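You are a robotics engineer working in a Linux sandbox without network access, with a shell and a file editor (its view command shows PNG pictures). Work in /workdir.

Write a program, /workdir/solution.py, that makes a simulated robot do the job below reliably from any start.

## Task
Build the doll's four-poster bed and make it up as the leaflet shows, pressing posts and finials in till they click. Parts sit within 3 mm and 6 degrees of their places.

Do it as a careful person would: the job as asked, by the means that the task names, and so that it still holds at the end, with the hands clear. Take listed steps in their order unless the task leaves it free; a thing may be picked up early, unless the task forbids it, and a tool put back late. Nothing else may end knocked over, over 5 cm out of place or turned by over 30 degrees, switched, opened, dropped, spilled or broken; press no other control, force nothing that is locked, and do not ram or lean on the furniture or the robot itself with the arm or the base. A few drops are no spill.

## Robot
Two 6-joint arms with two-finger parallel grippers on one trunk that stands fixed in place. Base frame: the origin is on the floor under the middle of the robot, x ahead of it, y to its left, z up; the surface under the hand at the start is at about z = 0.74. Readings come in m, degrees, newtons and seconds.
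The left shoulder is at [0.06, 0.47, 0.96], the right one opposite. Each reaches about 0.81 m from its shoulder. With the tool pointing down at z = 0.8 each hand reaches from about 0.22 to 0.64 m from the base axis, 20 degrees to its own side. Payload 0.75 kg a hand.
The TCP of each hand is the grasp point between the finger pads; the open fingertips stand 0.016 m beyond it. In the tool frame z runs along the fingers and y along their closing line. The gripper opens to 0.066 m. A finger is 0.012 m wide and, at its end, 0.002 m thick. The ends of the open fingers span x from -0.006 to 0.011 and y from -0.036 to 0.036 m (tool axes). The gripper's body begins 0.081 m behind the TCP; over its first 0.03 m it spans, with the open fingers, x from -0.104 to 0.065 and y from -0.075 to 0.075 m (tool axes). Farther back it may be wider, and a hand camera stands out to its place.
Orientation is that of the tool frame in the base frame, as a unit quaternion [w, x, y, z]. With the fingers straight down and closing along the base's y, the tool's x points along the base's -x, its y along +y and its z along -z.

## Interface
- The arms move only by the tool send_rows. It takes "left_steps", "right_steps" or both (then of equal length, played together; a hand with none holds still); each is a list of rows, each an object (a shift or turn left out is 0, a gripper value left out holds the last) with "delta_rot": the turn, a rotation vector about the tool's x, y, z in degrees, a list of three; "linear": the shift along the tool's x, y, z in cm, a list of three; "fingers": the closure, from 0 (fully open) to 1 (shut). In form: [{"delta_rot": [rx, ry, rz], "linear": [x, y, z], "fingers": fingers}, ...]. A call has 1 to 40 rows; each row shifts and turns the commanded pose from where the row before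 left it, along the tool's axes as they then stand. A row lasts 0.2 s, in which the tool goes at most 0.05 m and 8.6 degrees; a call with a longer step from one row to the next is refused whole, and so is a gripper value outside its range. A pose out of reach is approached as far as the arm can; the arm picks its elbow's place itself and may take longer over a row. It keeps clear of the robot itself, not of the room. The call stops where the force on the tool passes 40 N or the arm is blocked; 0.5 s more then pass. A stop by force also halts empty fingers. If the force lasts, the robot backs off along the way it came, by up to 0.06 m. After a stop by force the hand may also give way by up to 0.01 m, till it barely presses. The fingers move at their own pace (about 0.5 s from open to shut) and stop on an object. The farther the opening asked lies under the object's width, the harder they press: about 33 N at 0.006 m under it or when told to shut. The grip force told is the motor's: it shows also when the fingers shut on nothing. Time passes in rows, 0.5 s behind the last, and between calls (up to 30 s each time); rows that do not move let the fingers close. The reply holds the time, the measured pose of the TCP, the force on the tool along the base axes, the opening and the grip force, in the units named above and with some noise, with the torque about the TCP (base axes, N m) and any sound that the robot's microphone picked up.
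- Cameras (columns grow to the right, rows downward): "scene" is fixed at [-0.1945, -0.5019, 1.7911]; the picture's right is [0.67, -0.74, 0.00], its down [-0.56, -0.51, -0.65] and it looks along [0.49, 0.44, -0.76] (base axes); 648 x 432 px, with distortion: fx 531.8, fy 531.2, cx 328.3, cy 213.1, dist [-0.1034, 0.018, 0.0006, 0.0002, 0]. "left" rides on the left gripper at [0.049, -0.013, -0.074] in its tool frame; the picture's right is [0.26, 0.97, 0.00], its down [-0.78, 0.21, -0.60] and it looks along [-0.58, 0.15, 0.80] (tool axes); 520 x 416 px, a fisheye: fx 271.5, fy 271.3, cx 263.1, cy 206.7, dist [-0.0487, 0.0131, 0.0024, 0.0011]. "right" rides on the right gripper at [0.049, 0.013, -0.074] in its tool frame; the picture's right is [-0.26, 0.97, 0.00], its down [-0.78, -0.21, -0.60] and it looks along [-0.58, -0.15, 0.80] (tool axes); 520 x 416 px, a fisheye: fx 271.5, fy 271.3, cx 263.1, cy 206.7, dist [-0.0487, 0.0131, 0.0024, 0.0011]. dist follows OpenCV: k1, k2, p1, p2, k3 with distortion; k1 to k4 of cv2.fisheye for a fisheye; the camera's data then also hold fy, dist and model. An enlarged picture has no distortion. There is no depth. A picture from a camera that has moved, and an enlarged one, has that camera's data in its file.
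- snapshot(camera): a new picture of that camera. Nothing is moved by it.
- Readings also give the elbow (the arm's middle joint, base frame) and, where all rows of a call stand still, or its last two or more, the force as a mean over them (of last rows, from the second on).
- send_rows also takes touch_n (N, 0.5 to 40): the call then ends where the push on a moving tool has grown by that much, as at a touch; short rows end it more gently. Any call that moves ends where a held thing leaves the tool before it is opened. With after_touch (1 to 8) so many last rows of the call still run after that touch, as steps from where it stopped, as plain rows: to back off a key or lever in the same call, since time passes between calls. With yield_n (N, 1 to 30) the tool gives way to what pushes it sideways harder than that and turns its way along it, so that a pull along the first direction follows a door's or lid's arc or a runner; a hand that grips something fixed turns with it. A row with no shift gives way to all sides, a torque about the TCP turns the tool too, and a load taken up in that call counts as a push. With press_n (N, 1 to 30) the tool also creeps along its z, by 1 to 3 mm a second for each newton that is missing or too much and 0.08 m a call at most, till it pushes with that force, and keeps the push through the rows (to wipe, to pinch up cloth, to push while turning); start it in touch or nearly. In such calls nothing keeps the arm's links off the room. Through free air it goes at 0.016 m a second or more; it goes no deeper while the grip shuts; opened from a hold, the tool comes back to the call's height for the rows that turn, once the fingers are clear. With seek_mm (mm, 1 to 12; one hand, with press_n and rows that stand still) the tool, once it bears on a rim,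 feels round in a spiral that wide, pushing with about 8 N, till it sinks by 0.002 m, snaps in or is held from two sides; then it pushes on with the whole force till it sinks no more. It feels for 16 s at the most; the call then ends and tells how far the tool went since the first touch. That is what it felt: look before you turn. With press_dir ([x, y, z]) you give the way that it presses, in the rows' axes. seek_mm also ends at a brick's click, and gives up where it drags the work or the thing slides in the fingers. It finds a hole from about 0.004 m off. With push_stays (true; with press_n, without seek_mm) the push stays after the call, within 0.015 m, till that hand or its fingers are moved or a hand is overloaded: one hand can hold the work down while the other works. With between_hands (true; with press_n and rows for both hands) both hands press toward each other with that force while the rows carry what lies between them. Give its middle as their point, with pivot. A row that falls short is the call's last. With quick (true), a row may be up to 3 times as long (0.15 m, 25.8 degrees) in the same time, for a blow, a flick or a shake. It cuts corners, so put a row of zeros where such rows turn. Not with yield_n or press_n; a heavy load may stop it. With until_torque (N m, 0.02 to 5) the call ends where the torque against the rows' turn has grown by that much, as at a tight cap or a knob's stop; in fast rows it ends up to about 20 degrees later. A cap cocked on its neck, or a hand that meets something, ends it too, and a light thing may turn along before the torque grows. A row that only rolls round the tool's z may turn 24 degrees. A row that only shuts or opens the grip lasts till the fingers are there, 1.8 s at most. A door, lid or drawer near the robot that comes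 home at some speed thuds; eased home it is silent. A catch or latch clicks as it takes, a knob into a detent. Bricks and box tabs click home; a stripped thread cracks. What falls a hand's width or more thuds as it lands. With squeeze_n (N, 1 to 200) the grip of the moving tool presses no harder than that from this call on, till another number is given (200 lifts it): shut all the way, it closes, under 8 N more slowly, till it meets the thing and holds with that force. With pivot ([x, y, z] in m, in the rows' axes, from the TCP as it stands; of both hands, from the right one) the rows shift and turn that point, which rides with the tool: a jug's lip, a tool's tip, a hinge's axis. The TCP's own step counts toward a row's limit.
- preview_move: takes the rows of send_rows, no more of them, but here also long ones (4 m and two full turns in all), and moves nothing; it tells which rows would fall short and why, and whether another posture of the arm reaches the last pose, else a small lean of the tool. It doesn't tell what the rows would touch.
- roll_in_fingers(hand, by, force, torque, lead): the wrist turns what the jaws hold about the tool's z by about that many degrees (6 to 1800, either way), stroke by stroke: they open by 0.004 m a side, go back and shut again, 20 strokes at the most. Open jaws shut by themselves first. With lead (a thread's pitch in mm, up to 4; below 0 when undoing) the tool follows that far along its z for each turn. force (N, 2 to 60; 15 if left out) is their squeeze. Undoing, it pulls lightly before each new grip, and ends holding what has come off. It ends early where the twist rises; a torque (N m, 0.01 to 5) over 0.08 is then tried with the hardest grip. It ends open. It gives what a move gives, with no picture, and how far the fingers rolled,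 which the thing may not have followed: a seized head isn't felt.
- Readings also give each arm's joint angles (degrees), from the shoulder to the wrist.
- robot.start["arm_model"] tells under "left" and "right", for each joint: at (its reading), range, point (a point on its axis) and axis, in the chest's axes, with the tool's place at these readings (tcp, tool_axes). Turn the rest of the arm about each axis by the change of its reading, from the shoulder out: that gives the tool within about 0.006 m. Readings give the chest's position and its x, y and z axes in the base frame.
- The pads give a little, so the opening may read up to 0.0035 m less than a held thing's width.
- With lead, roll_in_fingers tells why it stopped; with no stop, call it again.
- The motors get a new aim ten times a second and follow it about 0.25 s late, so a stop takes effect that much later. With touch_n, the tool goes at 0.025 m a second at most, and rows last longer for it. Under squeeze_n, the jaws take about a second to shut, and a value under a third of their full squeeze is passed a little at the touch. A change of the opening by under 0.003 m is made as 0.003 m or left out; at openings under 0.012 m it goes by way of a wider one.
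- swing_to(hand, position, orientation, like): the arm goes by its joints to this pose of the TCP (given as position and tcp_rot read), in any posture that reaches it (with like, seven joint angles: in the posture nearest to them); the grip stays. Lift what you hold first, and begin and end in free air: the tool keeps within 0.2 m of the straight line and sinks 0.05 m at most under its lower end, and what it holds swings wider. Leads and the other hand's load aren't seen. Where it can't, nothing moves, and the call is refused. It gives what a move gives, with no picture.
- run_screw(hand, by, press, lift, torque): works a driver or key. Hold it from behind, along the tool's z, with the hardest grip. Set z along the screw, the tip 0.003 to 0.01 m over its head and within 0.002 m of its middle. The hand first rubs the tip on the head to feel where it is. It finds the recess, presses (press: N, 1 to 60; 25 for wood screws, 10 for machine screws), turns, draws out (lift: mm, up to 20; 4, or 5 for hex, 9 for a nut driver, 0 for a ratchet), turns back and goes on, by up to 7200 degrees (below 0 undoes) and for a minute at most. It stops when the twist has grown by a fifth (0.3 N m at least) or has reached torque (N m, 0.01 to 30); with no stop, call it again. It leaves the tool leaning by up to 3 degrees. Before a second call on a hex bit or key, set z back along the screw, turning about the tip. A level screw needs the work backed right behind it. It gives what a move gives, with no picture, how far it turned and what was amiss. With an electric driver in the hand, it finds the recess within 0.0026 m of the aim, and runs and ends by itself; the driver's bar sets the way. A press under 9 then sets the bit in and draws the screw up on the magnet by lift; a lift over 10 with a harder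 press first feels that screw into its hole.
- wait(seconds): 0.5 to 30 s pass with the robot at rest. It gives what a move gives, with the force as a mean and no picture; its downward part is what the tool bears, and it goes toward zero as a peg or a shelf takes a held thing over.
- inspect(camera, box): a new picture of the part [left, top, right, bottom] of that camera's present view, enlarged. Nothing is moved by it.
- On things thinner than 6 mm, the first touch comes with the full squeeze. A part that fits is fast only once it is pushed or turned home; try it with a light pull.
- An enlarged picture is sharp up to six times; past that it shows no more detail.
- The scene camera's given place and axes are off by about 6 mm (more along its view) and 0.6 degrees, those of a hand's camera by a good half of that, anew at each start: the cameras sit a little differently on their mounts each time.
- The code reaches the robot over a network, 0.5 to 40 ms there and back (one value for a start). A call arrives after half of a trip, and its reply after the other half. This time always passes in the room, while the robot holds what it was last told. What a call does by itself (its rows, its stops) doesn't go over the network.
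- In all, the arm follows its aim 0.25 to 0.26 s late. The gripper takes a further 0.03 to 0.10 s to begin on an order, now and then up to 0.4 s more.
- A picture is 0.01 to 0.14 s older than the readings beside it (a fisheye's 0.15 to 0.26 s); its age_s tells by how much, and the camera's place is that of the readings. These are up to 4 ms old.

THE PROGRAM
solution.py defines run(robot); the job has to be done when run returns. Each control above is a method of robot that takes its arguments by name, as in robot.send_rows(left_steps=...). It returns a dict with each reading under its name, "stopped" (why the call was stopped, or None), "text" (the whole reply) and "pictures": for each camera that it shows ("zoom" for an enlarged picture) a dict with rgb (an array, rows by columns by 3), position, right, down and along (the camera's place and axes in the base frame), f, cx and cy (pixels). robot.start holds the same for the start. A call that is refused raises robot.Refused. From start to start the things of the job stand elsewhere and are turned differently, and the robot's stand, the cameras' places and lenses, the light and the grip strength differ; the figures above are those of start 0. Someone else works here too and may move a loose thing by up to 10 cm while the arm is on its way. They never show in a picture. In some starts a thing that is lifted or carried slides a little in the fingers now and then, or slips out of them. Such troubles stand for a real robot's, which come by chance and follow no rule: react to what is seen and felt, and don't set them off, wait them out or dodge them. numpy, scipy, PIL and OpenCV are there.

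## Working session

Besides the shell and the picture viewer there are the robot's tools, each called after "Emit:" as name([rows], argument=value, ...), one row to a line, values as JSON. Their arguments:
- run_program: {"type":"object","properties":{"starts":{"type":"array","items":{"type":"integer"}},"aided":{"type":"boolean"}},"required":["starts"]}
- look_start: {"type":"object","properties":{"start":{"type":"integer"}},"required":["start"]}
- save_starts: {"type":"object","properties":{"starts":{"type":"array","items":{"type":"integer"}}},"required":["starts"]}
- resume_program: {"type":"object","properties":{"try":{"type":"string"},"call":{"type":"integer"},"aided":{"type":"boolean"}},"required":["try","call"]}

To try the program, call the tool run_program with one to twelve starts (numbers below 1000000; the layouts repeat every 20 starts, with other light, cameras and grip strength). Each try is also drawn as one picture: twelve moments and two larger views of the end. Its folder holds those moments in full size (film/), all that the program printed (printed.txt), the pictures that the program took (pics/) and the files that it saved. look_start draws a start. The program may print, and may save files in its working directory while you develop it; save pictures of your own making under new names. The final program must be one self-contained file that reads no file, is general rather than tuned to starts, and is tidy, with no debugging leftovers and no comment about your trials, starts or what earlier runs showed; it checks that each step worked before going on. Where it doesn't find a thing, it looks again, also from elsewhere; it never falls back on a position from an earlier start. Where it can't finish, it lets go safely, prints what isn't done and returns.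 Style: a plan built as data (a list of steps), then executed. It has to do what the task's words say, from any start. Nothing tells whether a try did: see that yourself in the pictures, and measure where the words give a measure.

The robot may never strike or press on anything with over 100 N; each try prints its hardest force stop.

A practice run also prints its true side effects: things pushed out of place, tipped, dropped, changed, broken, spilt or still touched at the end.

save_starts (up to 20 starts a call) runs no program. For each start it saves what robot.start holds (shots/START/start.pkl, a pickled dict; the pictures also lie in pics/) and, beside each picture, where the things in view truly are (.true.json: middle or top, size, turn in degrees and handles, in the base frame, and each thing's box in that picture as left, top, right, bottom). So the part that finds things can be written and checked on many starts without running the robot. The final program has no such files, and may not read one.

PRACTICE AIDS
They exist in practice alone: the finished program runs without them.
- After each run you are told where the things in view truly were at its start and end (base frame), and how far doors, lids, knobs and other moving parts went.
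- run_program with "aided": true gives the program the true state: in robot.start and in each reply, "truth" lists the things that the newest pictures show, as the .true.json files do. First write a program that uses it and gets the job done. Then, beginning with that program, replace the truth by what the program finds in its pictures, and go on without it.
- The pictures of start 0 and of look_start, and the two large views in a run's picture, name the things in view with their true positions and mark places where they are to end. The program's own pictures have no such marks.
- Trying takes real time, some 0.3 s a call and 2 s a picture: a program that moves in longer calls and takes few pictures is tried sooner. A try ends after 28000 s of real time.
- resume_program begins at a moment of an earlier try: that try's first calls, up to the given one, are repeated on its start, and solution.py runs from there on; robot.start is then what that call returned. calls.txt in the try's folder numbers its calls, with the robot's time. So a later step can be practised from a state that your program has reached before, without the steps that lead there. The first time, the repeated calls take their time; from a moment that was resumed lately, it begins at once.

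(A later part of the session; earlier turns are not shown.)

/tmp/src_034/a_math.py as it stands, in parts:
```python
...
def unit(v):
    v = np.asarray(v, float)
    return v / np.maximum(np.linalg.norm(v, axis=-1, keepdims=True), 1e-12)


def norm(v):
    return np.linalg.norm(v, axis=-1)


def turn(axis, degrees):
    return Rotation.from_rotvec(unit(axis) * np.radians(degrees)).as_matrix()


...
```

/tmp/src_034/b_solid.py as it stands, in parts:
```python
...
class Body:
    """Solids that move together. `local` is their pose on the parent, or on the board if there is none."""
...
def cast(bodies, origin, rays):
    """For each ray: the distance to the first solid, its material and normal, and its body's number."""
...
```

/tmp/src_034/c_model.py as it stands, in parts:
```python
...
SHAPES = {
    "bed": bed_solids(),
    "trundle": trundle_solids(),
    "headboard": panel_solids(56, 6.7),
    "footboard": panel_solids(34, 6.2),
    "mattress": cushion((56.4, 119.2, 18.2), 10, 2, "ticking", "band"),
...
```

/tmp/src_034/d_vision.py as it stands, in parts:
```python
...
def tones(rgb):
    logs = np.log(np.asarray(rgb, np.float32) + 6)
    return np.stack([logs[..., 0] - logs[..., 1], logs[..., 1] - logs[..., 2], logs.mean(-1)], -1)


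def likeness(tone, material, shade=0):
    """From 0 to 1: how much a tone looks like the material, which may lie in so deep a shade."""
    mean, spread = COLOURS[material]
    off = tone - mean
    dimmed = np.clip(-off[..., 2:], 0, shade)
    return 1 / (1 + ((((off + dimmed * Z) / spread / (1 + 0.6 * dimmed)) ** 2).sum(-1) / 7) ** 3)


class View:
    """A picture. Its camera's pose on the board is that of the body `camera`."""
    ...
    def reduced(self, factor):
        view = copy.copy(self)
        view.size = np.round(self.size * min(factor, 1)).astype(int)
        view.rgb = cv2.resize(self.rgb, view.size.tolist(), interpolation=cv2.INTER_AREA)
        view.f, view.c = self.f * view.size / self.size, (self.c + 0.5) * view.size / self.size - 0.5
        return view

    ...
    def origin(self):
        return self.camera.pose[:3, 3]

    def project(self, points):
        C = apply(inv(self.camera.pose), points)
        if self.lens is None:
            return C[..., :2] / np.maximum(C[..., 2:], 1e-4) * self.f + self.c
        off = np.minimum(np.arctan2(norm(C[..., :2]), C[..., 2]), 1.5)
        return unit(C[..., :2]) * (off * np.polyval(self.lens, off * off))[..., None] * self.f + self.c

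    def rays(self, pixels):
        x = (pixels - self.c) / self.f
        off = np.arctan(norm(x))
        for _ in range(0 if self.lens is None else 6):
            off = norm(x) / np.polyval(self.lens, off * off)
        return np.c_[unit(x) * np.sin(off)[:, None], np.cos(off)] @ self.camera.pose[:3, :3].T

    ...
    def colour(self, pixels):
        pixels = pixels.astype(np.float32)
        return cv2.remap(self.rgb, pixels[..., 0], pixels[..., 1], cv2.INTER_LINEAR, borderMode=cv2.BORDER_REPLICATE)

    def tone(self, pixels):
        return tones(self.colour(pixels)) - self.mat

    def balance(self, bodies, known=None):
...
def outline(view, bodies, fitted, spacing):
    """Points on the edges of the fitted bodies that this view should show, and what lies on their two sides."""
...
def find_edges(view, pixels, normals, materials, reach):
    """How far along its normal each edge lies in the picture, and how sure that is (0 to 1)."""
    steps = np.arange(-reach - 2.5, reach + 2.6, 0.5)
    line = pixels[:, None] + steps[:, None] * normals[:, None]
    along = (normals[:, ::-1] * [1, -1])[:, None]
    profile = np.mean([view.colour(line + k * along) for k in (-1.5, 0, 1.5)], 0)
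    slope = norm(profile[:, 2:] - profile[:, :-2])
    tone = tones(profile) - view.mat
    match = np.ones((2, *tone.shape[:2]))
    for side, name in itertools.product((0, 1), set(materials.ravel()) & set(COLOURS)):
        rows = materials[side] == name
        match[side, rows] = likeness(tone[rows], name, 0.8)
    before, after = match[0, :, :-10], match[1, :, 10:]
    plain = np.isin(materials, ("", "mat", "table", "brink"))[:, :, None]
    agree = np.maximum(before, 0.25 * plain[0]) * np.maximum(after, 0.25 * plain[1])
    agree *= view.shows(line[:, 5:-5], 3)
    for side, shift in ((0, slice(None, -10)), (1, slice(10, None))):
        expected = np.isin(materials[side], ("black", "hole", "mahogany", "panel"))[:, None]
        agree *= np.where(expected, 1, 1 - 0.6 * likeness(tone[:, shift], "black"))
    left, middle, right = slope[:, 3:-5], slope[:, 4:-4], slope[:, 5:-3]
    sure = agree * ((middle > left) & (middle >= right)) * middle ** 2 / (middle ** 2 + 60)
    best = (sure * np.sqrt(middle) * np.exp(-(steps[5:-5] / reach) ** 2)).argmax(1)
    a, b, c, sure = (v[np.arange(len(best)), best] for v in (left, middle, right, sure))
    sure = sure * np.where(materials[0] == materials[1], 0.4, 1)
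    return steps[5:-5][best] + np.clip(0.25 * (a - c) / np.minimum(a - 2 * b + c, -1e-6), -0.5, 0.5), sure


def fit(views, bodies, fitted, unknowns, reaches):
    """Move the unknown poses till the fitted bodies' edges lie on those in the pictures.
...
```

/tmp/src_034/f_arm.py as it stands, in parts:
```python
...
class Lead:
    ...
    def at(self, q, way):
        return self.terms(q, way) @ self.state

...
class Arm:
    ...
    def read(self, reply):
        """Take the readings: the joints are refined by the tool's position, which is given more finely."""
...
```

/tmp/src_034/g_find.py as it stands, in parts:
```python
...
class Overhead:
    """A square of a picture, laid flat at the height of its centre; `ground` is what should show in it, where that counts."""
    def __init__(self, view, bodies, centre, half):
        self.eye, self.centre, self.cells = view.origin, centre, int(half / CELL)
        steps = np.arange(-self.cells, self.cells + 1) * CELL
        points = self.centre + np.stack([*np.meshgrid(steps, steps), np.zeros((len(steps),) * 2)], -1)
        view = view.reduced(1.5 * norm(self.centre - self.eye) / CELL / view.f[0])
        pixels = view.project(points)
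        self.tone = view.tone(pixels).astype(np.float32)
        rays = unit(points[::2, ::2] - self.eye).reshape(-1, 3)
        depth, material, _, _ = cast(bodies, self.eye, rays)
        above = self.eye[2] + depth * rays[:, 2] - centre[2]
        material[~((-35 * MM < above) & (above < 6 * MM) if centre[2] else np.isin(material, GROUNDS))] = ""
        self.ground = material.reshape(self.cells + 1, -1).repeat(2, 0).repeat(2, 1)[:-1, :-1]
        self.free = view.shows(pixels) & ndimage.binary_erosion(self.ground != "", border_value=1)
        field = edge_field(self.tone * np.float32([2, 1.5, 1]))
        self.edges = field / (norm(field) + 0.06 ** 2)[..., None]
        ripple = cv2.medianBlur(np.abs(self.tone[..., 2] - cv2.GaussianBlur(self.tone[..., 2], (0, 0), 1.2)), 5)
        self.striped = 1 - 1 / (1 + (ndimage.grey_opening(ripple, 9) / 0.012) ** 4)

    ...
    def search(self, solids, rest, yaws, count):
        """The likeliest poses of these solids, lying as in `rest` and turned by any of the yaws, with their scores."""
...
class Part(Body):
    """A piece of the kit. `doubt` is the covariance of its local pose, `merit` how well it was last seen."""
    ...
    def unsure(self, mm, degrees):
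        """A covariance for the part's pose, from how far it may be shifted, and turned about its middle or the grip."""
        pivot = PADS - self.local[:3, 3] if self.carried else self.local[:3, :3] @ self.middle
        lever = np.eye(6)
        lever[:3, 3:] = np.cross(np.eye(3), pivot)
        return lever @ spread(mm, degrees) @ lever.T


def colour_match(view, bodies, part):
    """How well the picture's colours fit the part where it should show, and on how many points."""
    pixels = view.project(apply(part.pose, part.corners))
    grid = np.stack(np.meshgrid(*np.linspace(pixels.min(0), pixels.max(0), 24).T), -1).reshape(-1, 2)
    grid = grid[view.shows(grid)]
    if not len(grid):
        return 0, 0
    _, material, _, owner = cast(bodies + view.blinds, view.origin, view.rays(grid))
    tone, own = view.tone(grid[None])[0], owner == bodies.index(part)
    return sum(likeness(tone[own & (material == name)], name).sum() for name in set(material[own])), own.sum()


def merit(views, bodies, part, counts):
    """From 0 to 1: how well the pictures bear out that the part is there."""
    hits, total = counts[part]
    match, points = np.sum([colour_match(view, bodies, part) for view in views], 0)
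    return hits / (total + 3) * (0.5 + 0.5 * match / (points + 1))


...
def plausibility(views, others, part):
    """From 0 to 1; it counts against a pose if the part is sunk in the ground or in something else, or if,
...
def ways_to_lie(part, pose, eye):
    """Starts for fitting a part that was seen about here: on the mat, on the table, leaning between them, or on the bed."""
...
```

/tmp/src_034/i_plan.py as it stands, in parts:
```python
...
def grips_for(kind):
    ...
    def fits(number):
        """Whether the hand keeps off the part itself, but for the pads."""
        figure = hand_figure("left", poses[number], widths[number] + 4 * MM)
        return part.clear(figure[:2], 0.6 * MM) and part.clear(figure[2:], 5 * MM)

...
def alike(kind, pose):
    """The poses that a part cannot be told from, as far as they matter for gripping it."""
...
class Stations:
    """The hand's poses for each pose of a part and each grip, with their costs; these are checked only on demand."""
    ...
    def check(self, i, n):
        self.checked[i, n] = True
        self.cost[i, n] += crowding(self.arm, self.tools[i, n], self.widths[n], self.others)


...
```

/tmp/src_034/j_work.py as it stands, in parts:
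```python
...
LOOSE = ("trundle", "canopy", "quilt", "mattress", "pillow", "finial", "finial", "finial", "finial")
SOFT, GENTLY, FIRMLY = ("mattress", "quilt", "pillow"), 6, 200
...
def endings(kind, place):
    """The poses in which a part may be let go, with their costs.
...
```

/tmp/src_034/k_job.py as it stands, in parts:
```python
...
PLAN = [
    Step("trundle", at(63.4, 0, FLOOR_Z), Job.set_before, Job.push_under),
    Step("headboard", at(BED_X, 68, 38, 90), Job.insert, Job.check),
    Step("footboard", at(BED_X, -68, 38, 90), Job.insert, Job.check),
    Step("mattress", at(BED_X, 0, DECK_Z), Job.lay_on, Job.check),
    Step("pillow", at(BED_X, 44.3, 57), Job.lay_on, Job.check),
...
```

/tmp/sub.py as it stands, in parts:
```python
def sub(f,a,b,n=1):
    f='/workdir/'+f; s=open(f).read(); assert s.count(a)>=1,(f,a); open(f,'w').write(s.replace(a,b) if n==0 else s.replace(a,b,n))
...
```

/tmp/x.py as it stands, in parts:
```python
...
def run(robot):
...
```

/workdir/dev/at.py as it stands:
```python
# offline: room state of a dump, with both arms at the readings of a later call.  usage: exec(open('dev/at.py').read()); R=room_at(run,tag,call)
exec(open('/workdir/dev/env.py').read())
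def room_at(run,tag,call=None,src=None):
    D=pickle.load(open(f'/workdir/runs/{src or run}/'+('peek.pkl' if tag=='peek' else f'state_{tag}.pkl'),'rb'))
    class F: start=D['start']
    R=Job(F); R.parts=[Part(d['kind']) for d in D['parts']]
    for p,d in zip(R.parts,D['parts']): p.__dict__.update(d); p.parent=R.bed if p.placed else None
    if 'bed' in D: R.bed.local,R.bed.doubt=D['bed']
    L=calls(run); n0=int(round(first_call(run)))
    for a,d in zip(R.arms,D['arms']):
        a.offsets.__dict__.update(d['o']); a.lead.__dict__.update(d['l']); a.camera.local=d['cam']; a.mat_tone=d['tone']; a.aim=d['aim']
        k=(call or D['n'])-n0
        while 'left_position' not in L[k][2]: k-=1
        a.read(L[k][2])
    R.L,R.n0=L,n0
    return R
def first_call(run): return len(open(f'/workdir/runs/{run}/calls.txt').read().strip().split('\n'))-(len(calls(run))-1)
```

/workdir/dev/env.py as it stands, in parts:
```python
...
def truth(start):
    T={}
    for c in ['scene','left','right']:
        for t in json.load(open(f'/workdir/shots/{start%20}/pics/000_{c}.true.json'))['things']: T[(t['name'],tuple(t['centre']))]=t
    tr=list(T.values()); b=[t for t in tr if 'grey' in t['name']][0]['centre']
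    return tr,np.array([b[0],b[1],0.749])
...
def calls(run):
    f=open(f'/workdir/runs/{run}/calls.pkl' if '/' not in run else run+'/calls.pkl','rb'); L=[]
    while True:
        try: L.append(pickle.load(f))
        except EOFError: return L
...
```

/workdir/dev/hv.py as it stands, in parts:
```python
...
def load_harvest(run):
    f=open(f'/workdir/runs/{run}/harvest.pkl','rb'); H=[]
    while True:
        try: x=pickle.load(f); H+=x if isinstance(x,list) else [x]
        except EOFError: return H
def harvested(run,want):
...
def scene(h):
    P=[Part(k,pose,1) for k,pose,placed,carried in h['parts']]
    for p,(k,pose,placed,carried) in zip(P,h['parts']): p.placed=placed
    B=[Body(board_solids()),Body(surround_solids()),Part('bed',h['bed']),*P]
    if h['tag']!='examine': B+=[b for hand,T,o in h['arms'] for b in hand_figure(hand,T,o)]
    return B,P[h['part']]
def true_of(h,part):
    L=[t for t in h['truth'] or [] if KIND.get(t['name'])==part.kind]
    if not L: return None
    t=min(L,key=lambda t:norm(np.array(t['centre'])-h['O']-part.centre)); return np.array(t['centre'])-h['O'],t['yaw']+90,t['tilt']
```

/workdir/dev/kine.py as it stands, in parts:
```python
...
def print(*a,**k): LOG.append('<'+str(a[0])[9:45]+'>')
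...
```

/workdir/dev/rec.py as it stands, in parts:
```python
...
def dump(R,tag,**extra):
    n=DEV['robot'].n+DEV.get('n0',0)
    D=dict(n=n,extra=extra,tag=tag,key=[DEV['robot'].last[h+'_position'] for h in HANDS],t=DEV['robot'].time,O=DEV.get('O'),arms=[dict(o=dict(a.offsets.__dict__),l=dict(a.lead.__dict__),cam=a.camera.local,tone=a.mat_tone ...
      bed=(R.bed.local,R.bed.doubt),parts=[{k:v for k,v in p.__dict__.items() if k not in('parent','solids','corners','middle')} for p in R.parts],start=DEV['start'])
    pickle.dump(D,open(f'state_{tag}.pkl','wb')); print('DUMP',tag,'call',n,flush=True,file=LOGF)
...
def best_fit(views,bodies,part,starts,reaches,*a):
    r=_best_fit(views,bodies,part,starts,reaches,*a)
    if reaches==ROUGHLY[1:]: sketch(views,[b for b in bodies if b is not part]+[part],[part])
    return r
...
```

View /tmp/a.png

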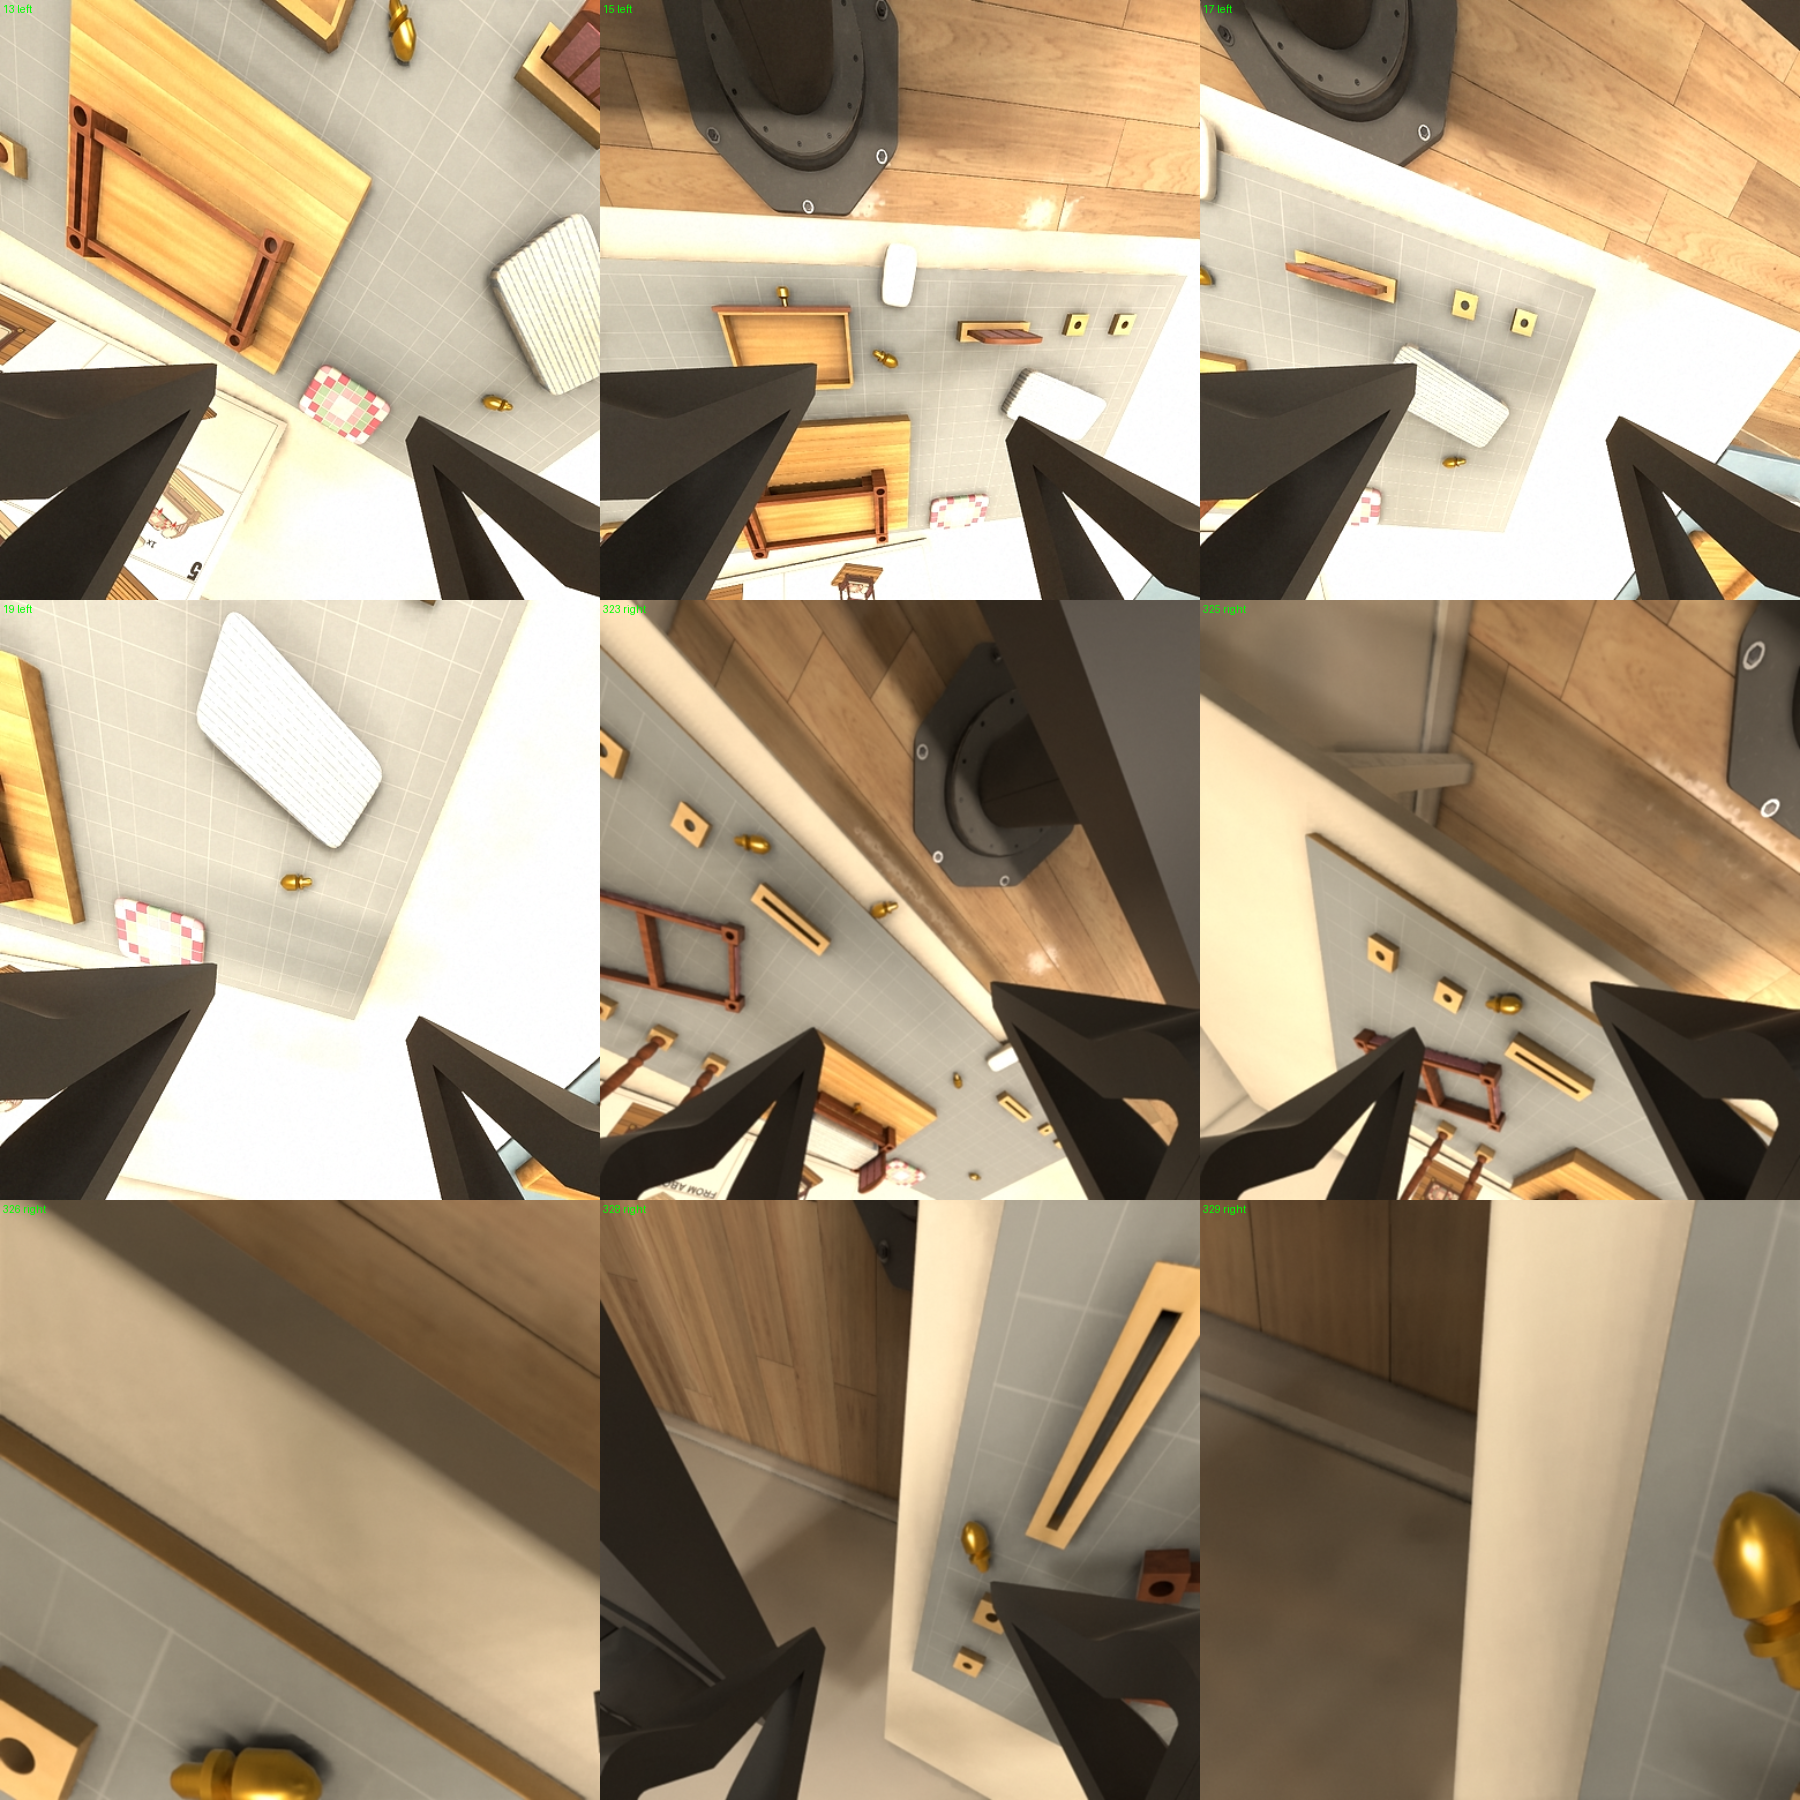

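```bash
cd /workdir; export OMP_NUM_THREADS=1 OPENBLAS_NUM_THREADS=1; cat > dev/sc.py <<'E'
# offline: the scans of a run.  for h,v,B,spot in scans(run)
exec(open('/workdir/dev/hv.py').read())
def scans(run,lo=0,hi=9999):
    L=calls(run)
    for h in load_harvest(run):
        if h['part'] is None and lo<=h['n']<=hi:
            d=h['views'][0]; v=View(next(iter(L[d['call']][2]['pictures'].values())),Body(local=d['cam'])); v.mat=d['mat']
            sight=v.camera.pose[:3,:3]@turn(X,22)@Z; spot=v.origin-sight*v.origin[2]/sight[2]
            if v.origin[2]>.2:
                h['part']=0; h['tag']='x'; B,_=scene(h); h['O']=truth(int(run.split('start')[1]))[1]
                yield h,v,B,spot
E
cat > /tmp/t.py <<'E'
exec(open('/workdir/dev/sc.py').read())
np.set_printoptions(precision=1)
for h,v,B,spot in scans('035_start108',0,395):
    if h['n']>36 and h['n']<319: continue
    B=[b for b in B if getattr(b,'kind','')!='pillow' and (h['n']>36 or getattr(b,'kind','') not in LOOSE)]
    o=Overhead(v,B,spot*[1,1,0],.17); out=[]
    for score,pose in o.search(SHAPES['pillow'],np.eye(4),range(0,180,15),4):
        p=Part('pillow'); m=best_fit([v],B,p,ways_to_lie(p,pose,v.origin),(1.5,1,.6,.35))
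        out.append(f"{score:.2f}x{m:.2f}@{(p.centre*1e3).round().astype(int)}")
    print(h['n'],(spot*1e3).round()[:2],v.mat,' '.join(out))
E
python3 /tmp/t.py
```

```text
13 [ 91. 117.] [0.  0.1 5.3] 0.52x0.45@[-31 240   6] 0.49x0.42@[133 180   6] 0.48x0.38@[118 156   6] 0.48x0.25@[-74  30   6]
15 [-102.  104.] [0.  0.1 5.3] 0.54x0.25@[-153   93    6] 0.53x0.00@[   0    0 -994] 0.53x0.00@[   0    0 -994] 0.51x0.00@[   0    0 -994]
17 [-98. 322.] [0.  0.1 5.4] 0.38x0.17@[-175  345    2] 0.37x0.17@[-175  361    2] 0.37x0.14@[-176  247    2] 0.36x0.00@[   0    0 -994]
19 [ 90. 318.] [0.  0.1 5.4] 0.54x0.26@[121 210   6] 0.37x0.21@[ -1 306   6] 0.36x0.21@[ -7 318   6] 0.30x0.18@[ 31 291   6]
29 [  83. -121.] [0.1 0.1 5.1] 0.53x0.23@[-74 -31   6] 0.48x0.10@[ -36 -236    6] 0.44x0.17@[ -32 -223    6] 0.44x0.02@[ -31 -247    6]
31 [-100.  -97.] [0.1 0.1 5.1] 0.69x0.58@[-177  -98    2] 0.68x0.44@[-177 -163    2] 0.60x0.46@[-176 -245   -3] 0.59x0.44@[-176 -211   -3]
33 [ -99. -317.] [0.1 0.1 5.1] 0.64x0.56@[-176 -363    2] 0.63x0.51@[-175 -346    2] 0.62x0.39@[-176 -305    2] 0.61x0.46@[-176 -271    2]
35 [  90. -317.] [0.1 0.1 5.1] 0.51x0.15@[ 239 -296   -3] 0.47x0.30@[ -32 -240    6] 0.46x0.18@[ -31 -223    6] 0.45x0.07@[ -13 -215    6]
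323 [-170.  -98.] [0.1 0.1 5.1] 0.75x0.36@[-178 -244    2] 0.71x0.35@[-178 -218    2] 0.70x0.43@[-177 -170   -3] 0.68x0.38@[-178  -99    2]
331 [-100. -101.] [0.1 0.1 5.2] 0.70x0.49@[-175 -166    2] 0.69x0.49@[-177  -96    2] 0.66x0.38@[-175 -185    2] 0.65x0.36@[-175 -204    2]
340 [-99. 101.] [0.  0.1 5.3] 0.56x0.26@[-153   94    6] 0.49x0.43@[-176   59    2] 0.42x0.29@[-163  129    6] 0.40x0.21@[-174  -43    2]
343 [-101. -317.] [0.1 0.1 5.1] 0.66x0.36@[-176 -171    2] 0.63x0.41@[-176 -342   -3] 0.62x0.59@[-176 -364   -3] 0.62x0.38@[-175 -320    2]
345 [  90. -120.] [0.1 0.1 5.1] 0.33x0.13@[ 183 -280   -3] 0.30x0.40@[160  23   6] 0.24x0.27@[160 -88   6] 0.24x0.33@[160 -68   6]
348 [78. -5.] [0.  0.1 5.3] 0.16x0.04@[118 146   6] 0.15x0.19@[139 119   6] 0.13x0.04@[-91  79   6] 0.12x0.25@[161  34   2]
351 [  91. -318.] [0.1 0.1 5.1] 0.51x0.26@[ 240 -296   -3] 0.38x0.17@[ 132 -406    2] 0.37x0.14@[ 215 -291   -3] 0.37x0.07@[  78 -409    2]
354 [ 94. 119.] [0.  0.1 5.3] 0.26x0.07@[120 149   6] 0.25x0.05@[111 158   6] 0.17x0.09@[110 199   6] 0.15x0.22@[161  75   2]
356 [-97. 319.] [0.  0.1 5.4] 0.38x0.16@[-175  366    2] 0.37x0.19@[-175  349    2] 0.37x0.12@[-176  466   -3] 0.37x0.20@[-163  174    6]
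358 [ 92. 321.] [0.  0.1 5.4] 0.16x0.22@[ 98 393   6] 0.16x0.18@[ 87 391   6] 0.11x0.06@[110 204   6] 0.10x0.00@[   0    0 -994]
379 [-175. -106.] [0.1 0.1 5. ] 0.71x0.52@[-174  -98    2] 0.71x0.42@[-176 -253    2] 0.67x0.50@[-175 -170   -3] 0.67x0.50@[-175 -206   -3]
387 [-100. -100.] [0.1 0.1 5. ] 0.74x0.42@[-175 -247    2] 0.71x0.43@[-175 -169    2] 0.69x0.50@[-175 -204    2] 0.69x0.43@[-175 -224   -3]
389 [83. 16.] [0.1 0.1 5.1] 0.26x0.00@[   0    0 -994] 0.24x0.41@[168 -86   2] 0.23x0.35@[ 172 -128    3] 0.23x0.05@[111 -97   6]
392 [103. -70.] [0.1 0.1 5.1] 0.16x0.04@[ 147 -141    6] 0.15x0.14@[ 148 -161    6] 0.15x0.12@[ 148 -182    6] 0.11x0.04@[  36 -197    6]
```

```bash
cd /workdir; export OMP_NUM_THREADS=1 OPENBLAS_NUM_THREADS=1; awk '/LET FALL headboard/{f=1} /DUMP 02/{f=0} f' runs/035_start109/log.txt | grep -v '^  \[' | cut -c1-170 | head -24
cat > /tmp/t.py <<'E'
exec(open('/workdir/dev/at.py').read())
for run in ['035_start103','035_start101','035_start102','035_start117']:
    R=room_at(run,'f03'); p=[p for p in R.parts if p.kind=='footboard'][0]
    print(run,p.centre,p.pose[:3,2],p.pose[:3,0],p.merit)
    G=grips_for('footboard'); print(len(G.poses),[n for n in range(len(G.poses)) if G.widths[n]>.05 and G.fits(n)])
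    goals=endings('footboard',R.bed.pose@PLAN[2].place)
    for nm,ends in (('take',[(q,0) for q in alike(p.kind,p.pose)]),('leave',goals)):
      for arm in R.arms:
        S=Stations(R,arm,p,*zip(*ends),G); idx=np.flatnonzero(G.widths>.05)
        for i in range(2):
            before=S.cost[i,idx].copy()
            for n in idx:
                if np.isfinite(S.cost[i,n]): S.check(i,n)
            print(nm,arm.hand,i,' '.join('  - ' if not np.isfinite(b) else '  x ' if not np.isfinite(c) else f'{c:4.1f}' for b,c in zip(before,S.cost[i,idx])))
    if run.endswith('101'): break
E
python3 /tmp/t.py
```

```text
[127 245] LET FALL headboard@[-41.5 130.2 108.5] yaw-37.1 tilt5.3 (true [-40 130 107] -37 6)
[130 248] TROUBLE the headboard has slipped out of the fingers
[139 264] examined 0.59 headboard@[-62.7 136.8  13.8] yaw74.2 tilt80.0 (true [-62 136  13] -51 81)
[139 264] plan left 2.05 True 18 70
[143 274] seen 0.61 headboard@[-63.3 137.   13.4] yaw74.8 tilt79.8 (true [-62 136  13] -51 81)
[146 277] seen 0.57 headboard@[-63.3 137.   13.3] yaw74.9 tilt79.8 (true [-62 136  13] -51 81)
[148 280] gripped 0.8mm 52.9mm 53.6mm
[151 282] in hand 0.71 headboard@[-63.5 136.2  38. ] yaw76.7 tilt80.1 (true [-62 135  37] -50 81) bed@[54.4 -0.1 25. ] yaw0.0 tilt0.0
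[157 297] in hand 0.82 headboard@[76.2 67.1 87.6] yaw-89.5 tilt2.2 (true [76 67 87] 91 2) bed@[54.2 -0.  25. ] yaw-0.1 tilt0.0 (true [54  0 25] 0 0)
[158 300] brought [-1.2 -0.5  0.5] [0.26 0.03 0.05] [-1.9  0.8  1. ]
[167 306] align 0.57 [ 0.5 -0.2  0.8] [-0.21 -0.27  0.54] changed [ 0.  -0.6  1.1] [-0.87 -0.11  0.03] headboard@[75.7 68.  80. ] yaw-89.5 tilt0.3 (true [76 68 78] 91 0) 
[176 314] align 0.58 [0.3 0.1 0.2] [ 0.05 -0.16  0.53] changed [-0.1  0.1  0.1] [-0.12 -0.07 -0.03] headboard@[75.6 68.1 79.4] yaw-89.6 tilt0.2 (true [75 68 77] 91 1) bed
[177 316] settled 0.4mm [-0.2  0.1  2.1] [ 0.06 -0.15  0.39]
[178 318] brought [ 0.5 -0.5  0.9] [-0.01 -0.3  -0.56] [-3.3  1.2  0.9]
[181 319] entered? 0.57 [ 0.9  0.1 -5.4] [ 1.07 -0.99 -0.58] headboard@[75.9 67.4 71.8] yaw-90.6 tilt1.5 (true [76 67 71] 89 1) bed@[54.3 -0.2 25. ] yaw-0.1 tilt0.0 (true
[182 322] brought [ 0.3 -0.6  2.8] [-0.18  0.03 -0.15] [-4.6  2.3  4.2]
[188 326] check 0.83 [0.6 0.5 0.9] [ 4.33  0.03 -0.08] headboard@[76.4 66.1 66.8] yaw-90.2 tilt4.3 (true [76 66 66] 90 4) bed@[54.6 -0.2 25. ] yaw-0.1 tilt0.0 (true [54  
035_start103 [-0.0987 -0.1292  0.0022] [ 0.2014 -0.9795  0.0014] [-0.0009 -0.0017 -1.    ] 0.6132589703113858
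116 [90, 91, 92, 93, 94, 95, 96, 97, 98, 99, 100, 101, 102, 103, 104, 105, 106, 107, 108, 109, 110, 111, 112, 113, 114, 115]
take left 0   -    x    -   3.0  0.9  1.2  0.5  0.7  1.8  3.1   -    -    -    -    -    -    -    -    -    -    -    -    -    -    -    - 
take left 1   -    -    -    -    -    -    -    -    -    -    -    -    -    -    -    -    -    -    -    -    -    -    -    -    -    - 
take right 0   -    -    -    -   1.0  1.3  0.2  0.5  0.1  0.3  0.0  0.1  0.0  0.2  0.1  0.2  0.4  0.3  0.7  0.4  1.0   x    x    -    x    - 
take right 1   -    -    -    -    -    -    -    -    -    -    -    -    -    -    -    -    -    -    -    -    -    -    -    -    -    - 
leave left 0   -    -    -    -    -    -    -    -    -    -    -    -    -    -    -    -    -    -    -    -    -    -    -    -    -    - 
leave left 1   -    -    -    -    -    -    -    -    -    -    -    -    -    -    -    -    -    -    x    x    x    x    -    -    -    - 
leave right 0   -    -    -    -    -    -    -    -    -    -    -    -    -    x    -    x    -    x    x    x    x    x    x   1.4   x   0.5
leave right 1   -    -    -    -    -    -    -    -    -    -    -    -    -    -    -    -    -    -    -    -    -    -    -    -    -    - 
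035_start101 [-0.0105 -0.1368  0.0026] [-0.2901  0.9569  0.0122] [ 0.0057  0.0144 -0.9999] 0.633063951883181
116 [90, 91, 92, 93, 94, 95, 96, 97, 98, 99, 100, 101, 102, 103, 104, 105, 106, 107, 108, 109, 110, 111, 112, 113, 114, 115]
take left 0   -    -    -    -    -    -    -    -    -    -    -    -    -    -    -    -    -    -    -    -    x    x    x    -    x    - 
take left 1   -    -    -    -    -    -    -    -    -    -    -    -    -    -    -    -    -    -    -    -    -    -    -    -    -    - 
take right 0   -    x    -    x    x    x    x    x    x    x    x   2.1  2.0  0.5  0.4  1.1  1.5   x    x    x    -    -    -    -    -    - 
take right 1   -    -    -    -    -    -    -    -    -    -    -    -    -    -    -    -    -    -    -    -    -    -    -    -    -    - 
leave left 0   -    -    -    -    -    -    -    -    -    -    -    -    -    -    -    -    -    -    -    -    -    -    -    -    -    - 
leave left 1   -    -    -    -    -    -    -    -    -    -    -    -    -    -    -    -    -    x    x    x    x    x    -    -    -    - 
leave right 0   -    -    -    -    -    -    -    -    -    -    -    -    -    x    -    x    -    x    x    x    x    x    x   1.6   x   0.5
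leave right 1   -    -    -    -    -    -    -    -    -    -    -    -    -    -    -    -    -    -    -    -    -    -    -    -    -    - 
```

```bash
cd /workdir; export OMP_NUM_THREADS=1 OPENBLAS_NUM_THREADS=1; cp -r src /tmp/src_035; cat src/b_solid.py | sed -n 60,139p; cat > /tmp/t.py <<'E'
exec(open('/workdir/dev/hv.py').read())
# saturation statistics of the examine close-ups by material
from collections import defaultdict
S=defaultdict(list)
for run in sorted(os.path.basename(r) for r in glob.glob('/workdir/runs/03[25]_*')):
    for h,V in harvested(run,lambda t,k:t=='examine' and k in SOFT):
        B,p=scene(h); t=true_of(h,p)
        if t is None or norm(t[0]-p.centre)>.005: continue
        for v in V:
            grid=np.stack(np.meshgrid(*[np.linspace(5,s-6,40) for s in v.size]),-1).reshape(-1,2)
            m=cast(B+v.blinds,v.origin,v.rays(grid))[1]; rgb=v.colour(grid[None])[0]; tone=v.tone(grid[None])[0]
            for name in set(m): S[name].append(np.c_[rgb,tone,np.tile(v.mat,(len(rgb),1))][m==name])
np.set_printoptions(precision=2)
for name in ['linen','ticking','patchwork','rose','table','mat','pine']:
    A=np.concatenate(S[name])
    for lab,sel in (('unclipped',A[:,:3].max(1)<245),('R only',(A[:,0]>=245)&(A[:,1]<245)),('RG',(A[:,1]>=245)&(A[:,2]<245)),('all',A[:,:3].min(1)>=245)):
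        if sel.sum()>30: print(name,lab,f'{sel.mean():.2f}',np.median(A[sel,3:6],0),1.48*np.median(np.abs(A[sel,3:6]-np.median(A[sel,3:6],0)),0),f'{likeness(A[sel,3:6],name).mean():.2f}',np.median(A[sel,6:],0))
E
python3 /tmp/t.py
```

```text
def turned(material, *pieces):
    """A body of revolution about z, from convex pieces of its (z, radius) outline."""
    return [Solid(np.concatenate([ring(r, z) for z, r in piece]), material) for piece in pieces]


def cushion(size, corner, edge, material, side_material=None):
    """A box with rounded upright corners and rounded upper and lower edges; its sides may be of other stuff."""
    def layers(*degrees):
        points = []
        for a, b in itertools.product(np.radians(np.arange(0, 91, 22.5)), np.radians(degrees)):
            r = corner - edge + edge * np.cos(b)
            z = edge * (1 + np.sin(b)) + (size[2] - 2 * edge) * (b > 0)
            points += [[u * (size[0] / 2 - corner + r * np.cos(a)), v * (size[1] / 2 - corner + r * np.sin(a)), z]
                       for u in (-1, 1) for v in (-1, 1)]
        return points

    if side_material:
        return [Solid(layers(30, 60, 90), material), Solid(layers(-90, -60, -30, 0, 1e-6, 30), side_material)]
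    return [Solid(layers(-90, -60, -30, 0, 1e-6, 30, 60, 90), material)]


class Body:
    """Solids that move together. `local` is their pose on the parent, or on the board if there is none."""

    def __init__(self, solids=(), local=np.eye(4), parent=None):
        self.solids, self.local, self.parent = solids, local, parent

    @property
    def pose(self):
        return self.parent.pose @ self.local if self.parent else self.local

    def rides_on(self, other):
        return self is other or bool(self.parent and self.parent.rides_on(other))


def cast(bodies, origin, rays):
    """For each ray: the distance to the first solid, its material and normal, and its body's number."""
    depth, normal = np.full(len(rays), np.inf), np.zeros((len(rays), 3))
    material, owner = np.full(len(rays), "", "U10"), np.full(len(rays), -1)
    for number, body in enumerate(bodies):
        R = body.pose[:3, :3]
        o, d = apply(inv(body.pose), origin), rays @ R
        centres = np.array([s.centre for s in body.solids]) - o
        radii = np.array([s.radius for s in body.solids])
        near = (centres ** 2).sum(1)[:, None] - (centres @ d.T) ** 2 < radii[:, None] ** 2
        for solid, row in zip(body.solids, near):
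            i = np.flatnonzero(row)
            if len(i):
                t, n = solid.hit(o, d[i])
                first = t < depth[i]
                i = i[first]
                depth[i], normal[i], material[i], owner[i] = t[first], n[first] @ R.T, solid.material, number
    return depth, material, normal, owner


class Obstacles:
    """Bodies as they stand now, made ready for testing others against them."""

    def __init__(self, bodies):
        self.pieces = [(solid, pose) for body in bodies for pose in [body.pose] for solid in body.solids if solid.material != "hole"]
        poses = np.array([pose for _, pose in self.pieces]).reshape(-1, 4, 4)
        centres, halves = (np.reshape([getattr(solid, name) for solid, _ in self.pieces], (-1, 3, 1)) for name in ("centre", "half"))
        self.centres = (poses[:, :3, :3] @ centres)[..., 0] + poses[:, :3, 3]
        self.halves = (np.abs(poses[:, :3, :3]) @ halves)[..., 0]

    def clearance(self, bodies, enough, least=-np.inf):
        """How far the bodies keep from these, up to `enough`; the search ends once it is under `least`."""
        other, result = Obstacles(bodies), enough
        apart = (np.abs(other.centres[:, None] - self.centres) - other.halves[:, None] - self.halves).max(-1)
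        for i, j in sorted(zip(*np.nonzero(apart < enough)), key=apart.__getitem__):
            (a, A), (b, B) = other.pieces[i], self.pieces[j]
            D = inv(B) @ A
            if b.heights(apply(D, a.points)).min(0).max() < result > a.heights(apply(inv(D), b.points)).min(0).max():
                result = min(result, b.heights(apply(D, a.wire)).max(1).min(), a.heights(apply(inv(D), b.wire)).max(1).min())
                if result < least:
                    break
        return result

    def clear(self, bodies, margin):
        return self.clearance(bodies, margin, margin) >= margin
linen unclipped 0.77 [0.07 0.07 0.38] [0.01 0.02 0.19] 0.85 [-0.01  0.    4.91]
linen R only 0.11 [0.05 0.06 0.51] [0.02 0.01 0.05] 0.98 [0.01 0.02 4.99]
linen RG 0.08 [0.04 0.04 0.47] [0.03 0.01 0.04] 0.89 [-0.03  0.02  5.04]
linen all 0.04 [0.02 0.01 0.46] [0.03 0.02 0.02] 0.85 [-0.02 -0.    5.11]
ticking unclipped 0.85 [0.04 0.04 0.3 ] [0.03 0.05 0.13] 0.98 [-0.    0.    4.99]
ticking R only 0.05 [0.04 0.06 0.43] [0.02 0.02 0.08] 1.00 [0.01 0.02 5.05]
ticking RG 0.04 [-0.01  0.03  0.34] [0.04 0.05 0.1 ] 0.97 [0.02 0.05 5.19]
ticking all 0.06 [-0.04 -0.1   0.19] [0.   0.01 0.01] 0.72 [0.04 0.11 5.37]
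patchwork unclipped 0.77 [0.08 0.12 0.2 ] [0.28 0.06 0.17] 0.73 [0.01 0.02 5.  ]
patchwork R only 0.16 [0.09 0.06 0.39] [0.08 0.09 0.12] 0.86 [0.01 0.02 5.04]
patchwork RG 0.05 [0.01 0.08 0.45] [0.04 0.03 0.08] 0.99 [0.01 0.02 5.07]
patchwork all 0.02 [0.03 0.01 0.33] [0.01 0.02 0.04] 0.89 [-0.03 -0.01  5.23]
rose unclipped 0.92 [ 0.67 -0.11 -0.04] [0.04 0.03 0.13] 0.86 [0.01 0.02 5.  ]
rose R only 0.07 [ 0.59 -0.11  0.08] [0.08 0.04 0.15] 0.74 [0.01 0.01 5.16]
table unclipped 0.75 [0.07 0.08 0.32] [0.01 0.01 0.17] 0.97 [-0.03  0.    4.99]
table R only 0.10 [0.05 0.07 0.48] [0.01 0.01 0.08] 0.99 [0.01 0.04 5.  ]
table RG 0.12 [0.03 0.06 0.46] [0.04 0.01 0.06] 0.90 [-0.03  0.02  5.08]
table all 0.02 [0.03 0.03 0.48] [0.05 0.01 0.07] 0.86 [-0.03 -0.01  5.08]
mat unclipped 1.00 [0. 0. 0.] [0.01 0.01 0.12] 0.98 [-0.    0.01  5.  ]
mat R only 0.00 [-0.   -0.    0.11] [0.   0.   0.01] 0.92 [0.04 0.11 5.37]
mat RG 0.00 [-0.03 -0.    0.16] [0.01 0.02 0.05] 0.85 [0.04 0.11 5.37]
pine unclipped 0.97 [ 0.28  0.44 -0.11] [0.03 0.05 0.3 ] 0.92 [0.01 0.   4.97]
pine R only 0.03 [0.19 0.44 0.15] [0.08 0.05 0.16] 0.71 [0.03 0.05 5.11]
pine RG 0.00 [-0.04  0.37  0.03] [0.   0.09 0.03] 0.02 [0.04 0.11 5.37]
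```

```bash
cd /workdir; export OMP_NUM_THREADS=1 OPENBLAS_NUM_THREADS=1
python3 - <<'E'
exec(open('/tmp/sub.py').read())
sub('src/d_vision.py','''    def tone(self, pixels):
        return tones(self.colour(pixels)) - self.mat
''','''    def tone(self, rgb):
        """Tones against the mat's; a white that the camera has clipped gets back its tint."""
        tone = tones(rgb) - self.mat
        clipped = np.clip((rgb.max(-1) - 240) / 14, 0, 1) * np.clip((rgb.min(-1) - 190) / 30, 0, 1)
        tone[..., :2] += clipped[..., None] * np.maximum(0.06 - tone[..., :2], 0)
        return tone
''')
sub('src/d_vision.py','tone = tones(profile) - view.mat','tone = view.tone(profile)')
sub('src/g_find.py','self.tone = view.tone(pixels).astype','self.tone = view.tone(view.colour(pixels)).astype')
sub('src/g_find.py','view.tone(grid[None])[0]','view.tone(view.colour(grid[None])[0])')
E
grep -n "\.tone(" src/*.py | cut -c1-150; cat /tmp/sub.py
cat > /tmp/t.py <<'E'
exec(open('/workdir/dev/hv.py').read())
def directional(views,bodies,part):
    rows=[]
    for view in views:
        view=view.reduced(7/(np.radians(.3)*view.f[0]))
        points,pixels,normals,materials,_=outline(view,bodies,[part],4)
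        if not len(points): continue
        reach=max(np.radians(.3)*view.f[0],2.5)
        off,sure=find_edges(view,pixels,normals,materials,reach)
        push=np.stack([((view.project(points+1e-5*e)-pixels)*normals).sum(1) for e in np.eye(3)],1)
        rows.append(np.c_[unit(push),(np.abs(off)<max(.35*reach,1.2))&(sure>.12)])
    return np.concatenate(rows) if rows else np.zeros((0,4))
out=[]
for run in sorted(os.path.basename(r) for r in glob.glob('/workdir/runs/03[2345]_*')):
    for h,V in harvested(run,lambda t,k:t=='examine'):
        B,p=scene(h); t=true_of(h,p)
        if norm(p.centre)>.9: continue
        _,c=fit(V,B,[p],{p:p.unsure(.01,.01)},(.3,)); m=merit(V,B,p,c); pl=plausibility(V,[b for b in B if b is not p],p)
        out.append((run,h['n'],p.kind,norm(t[0]-p.centre) if t else 9,m,pl,directional(V,B,p),p.pose))
pickle.dump(out,open('/tmp/ex.pkl','wb')); print(len(out))
E
time python3 /tmp/t.py
```

```text
src/d_vision.py:151:    tone = view.tone(profile)
src/g_find.py:26:        self.tone = view.tone(view.colour(pixels)).astype(np.float32)
src/g_find.py:137:    tone, own = view.tone(view.colour(grid[None])[0]), owner == bodies.index(part)
def sub(f,a,b,n=1):
    f='/workdir/'+f; s=open(f).read(); assert s.count(a)>=1,(f,a); open(f,'w').write(s.replace(a,b) if n==0 else s.replace(a,b,n))
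def cut(f,a,b,new):
    f='/workdir/'+f; s=open(f).read(); i=s.index(a); j=s.index(b,i) if b else len(s); open(f,'w').write(s[:i]+new+s[j:])
760
real	1m55.414s
user	1m44.266s
sys	0m6.183s
```

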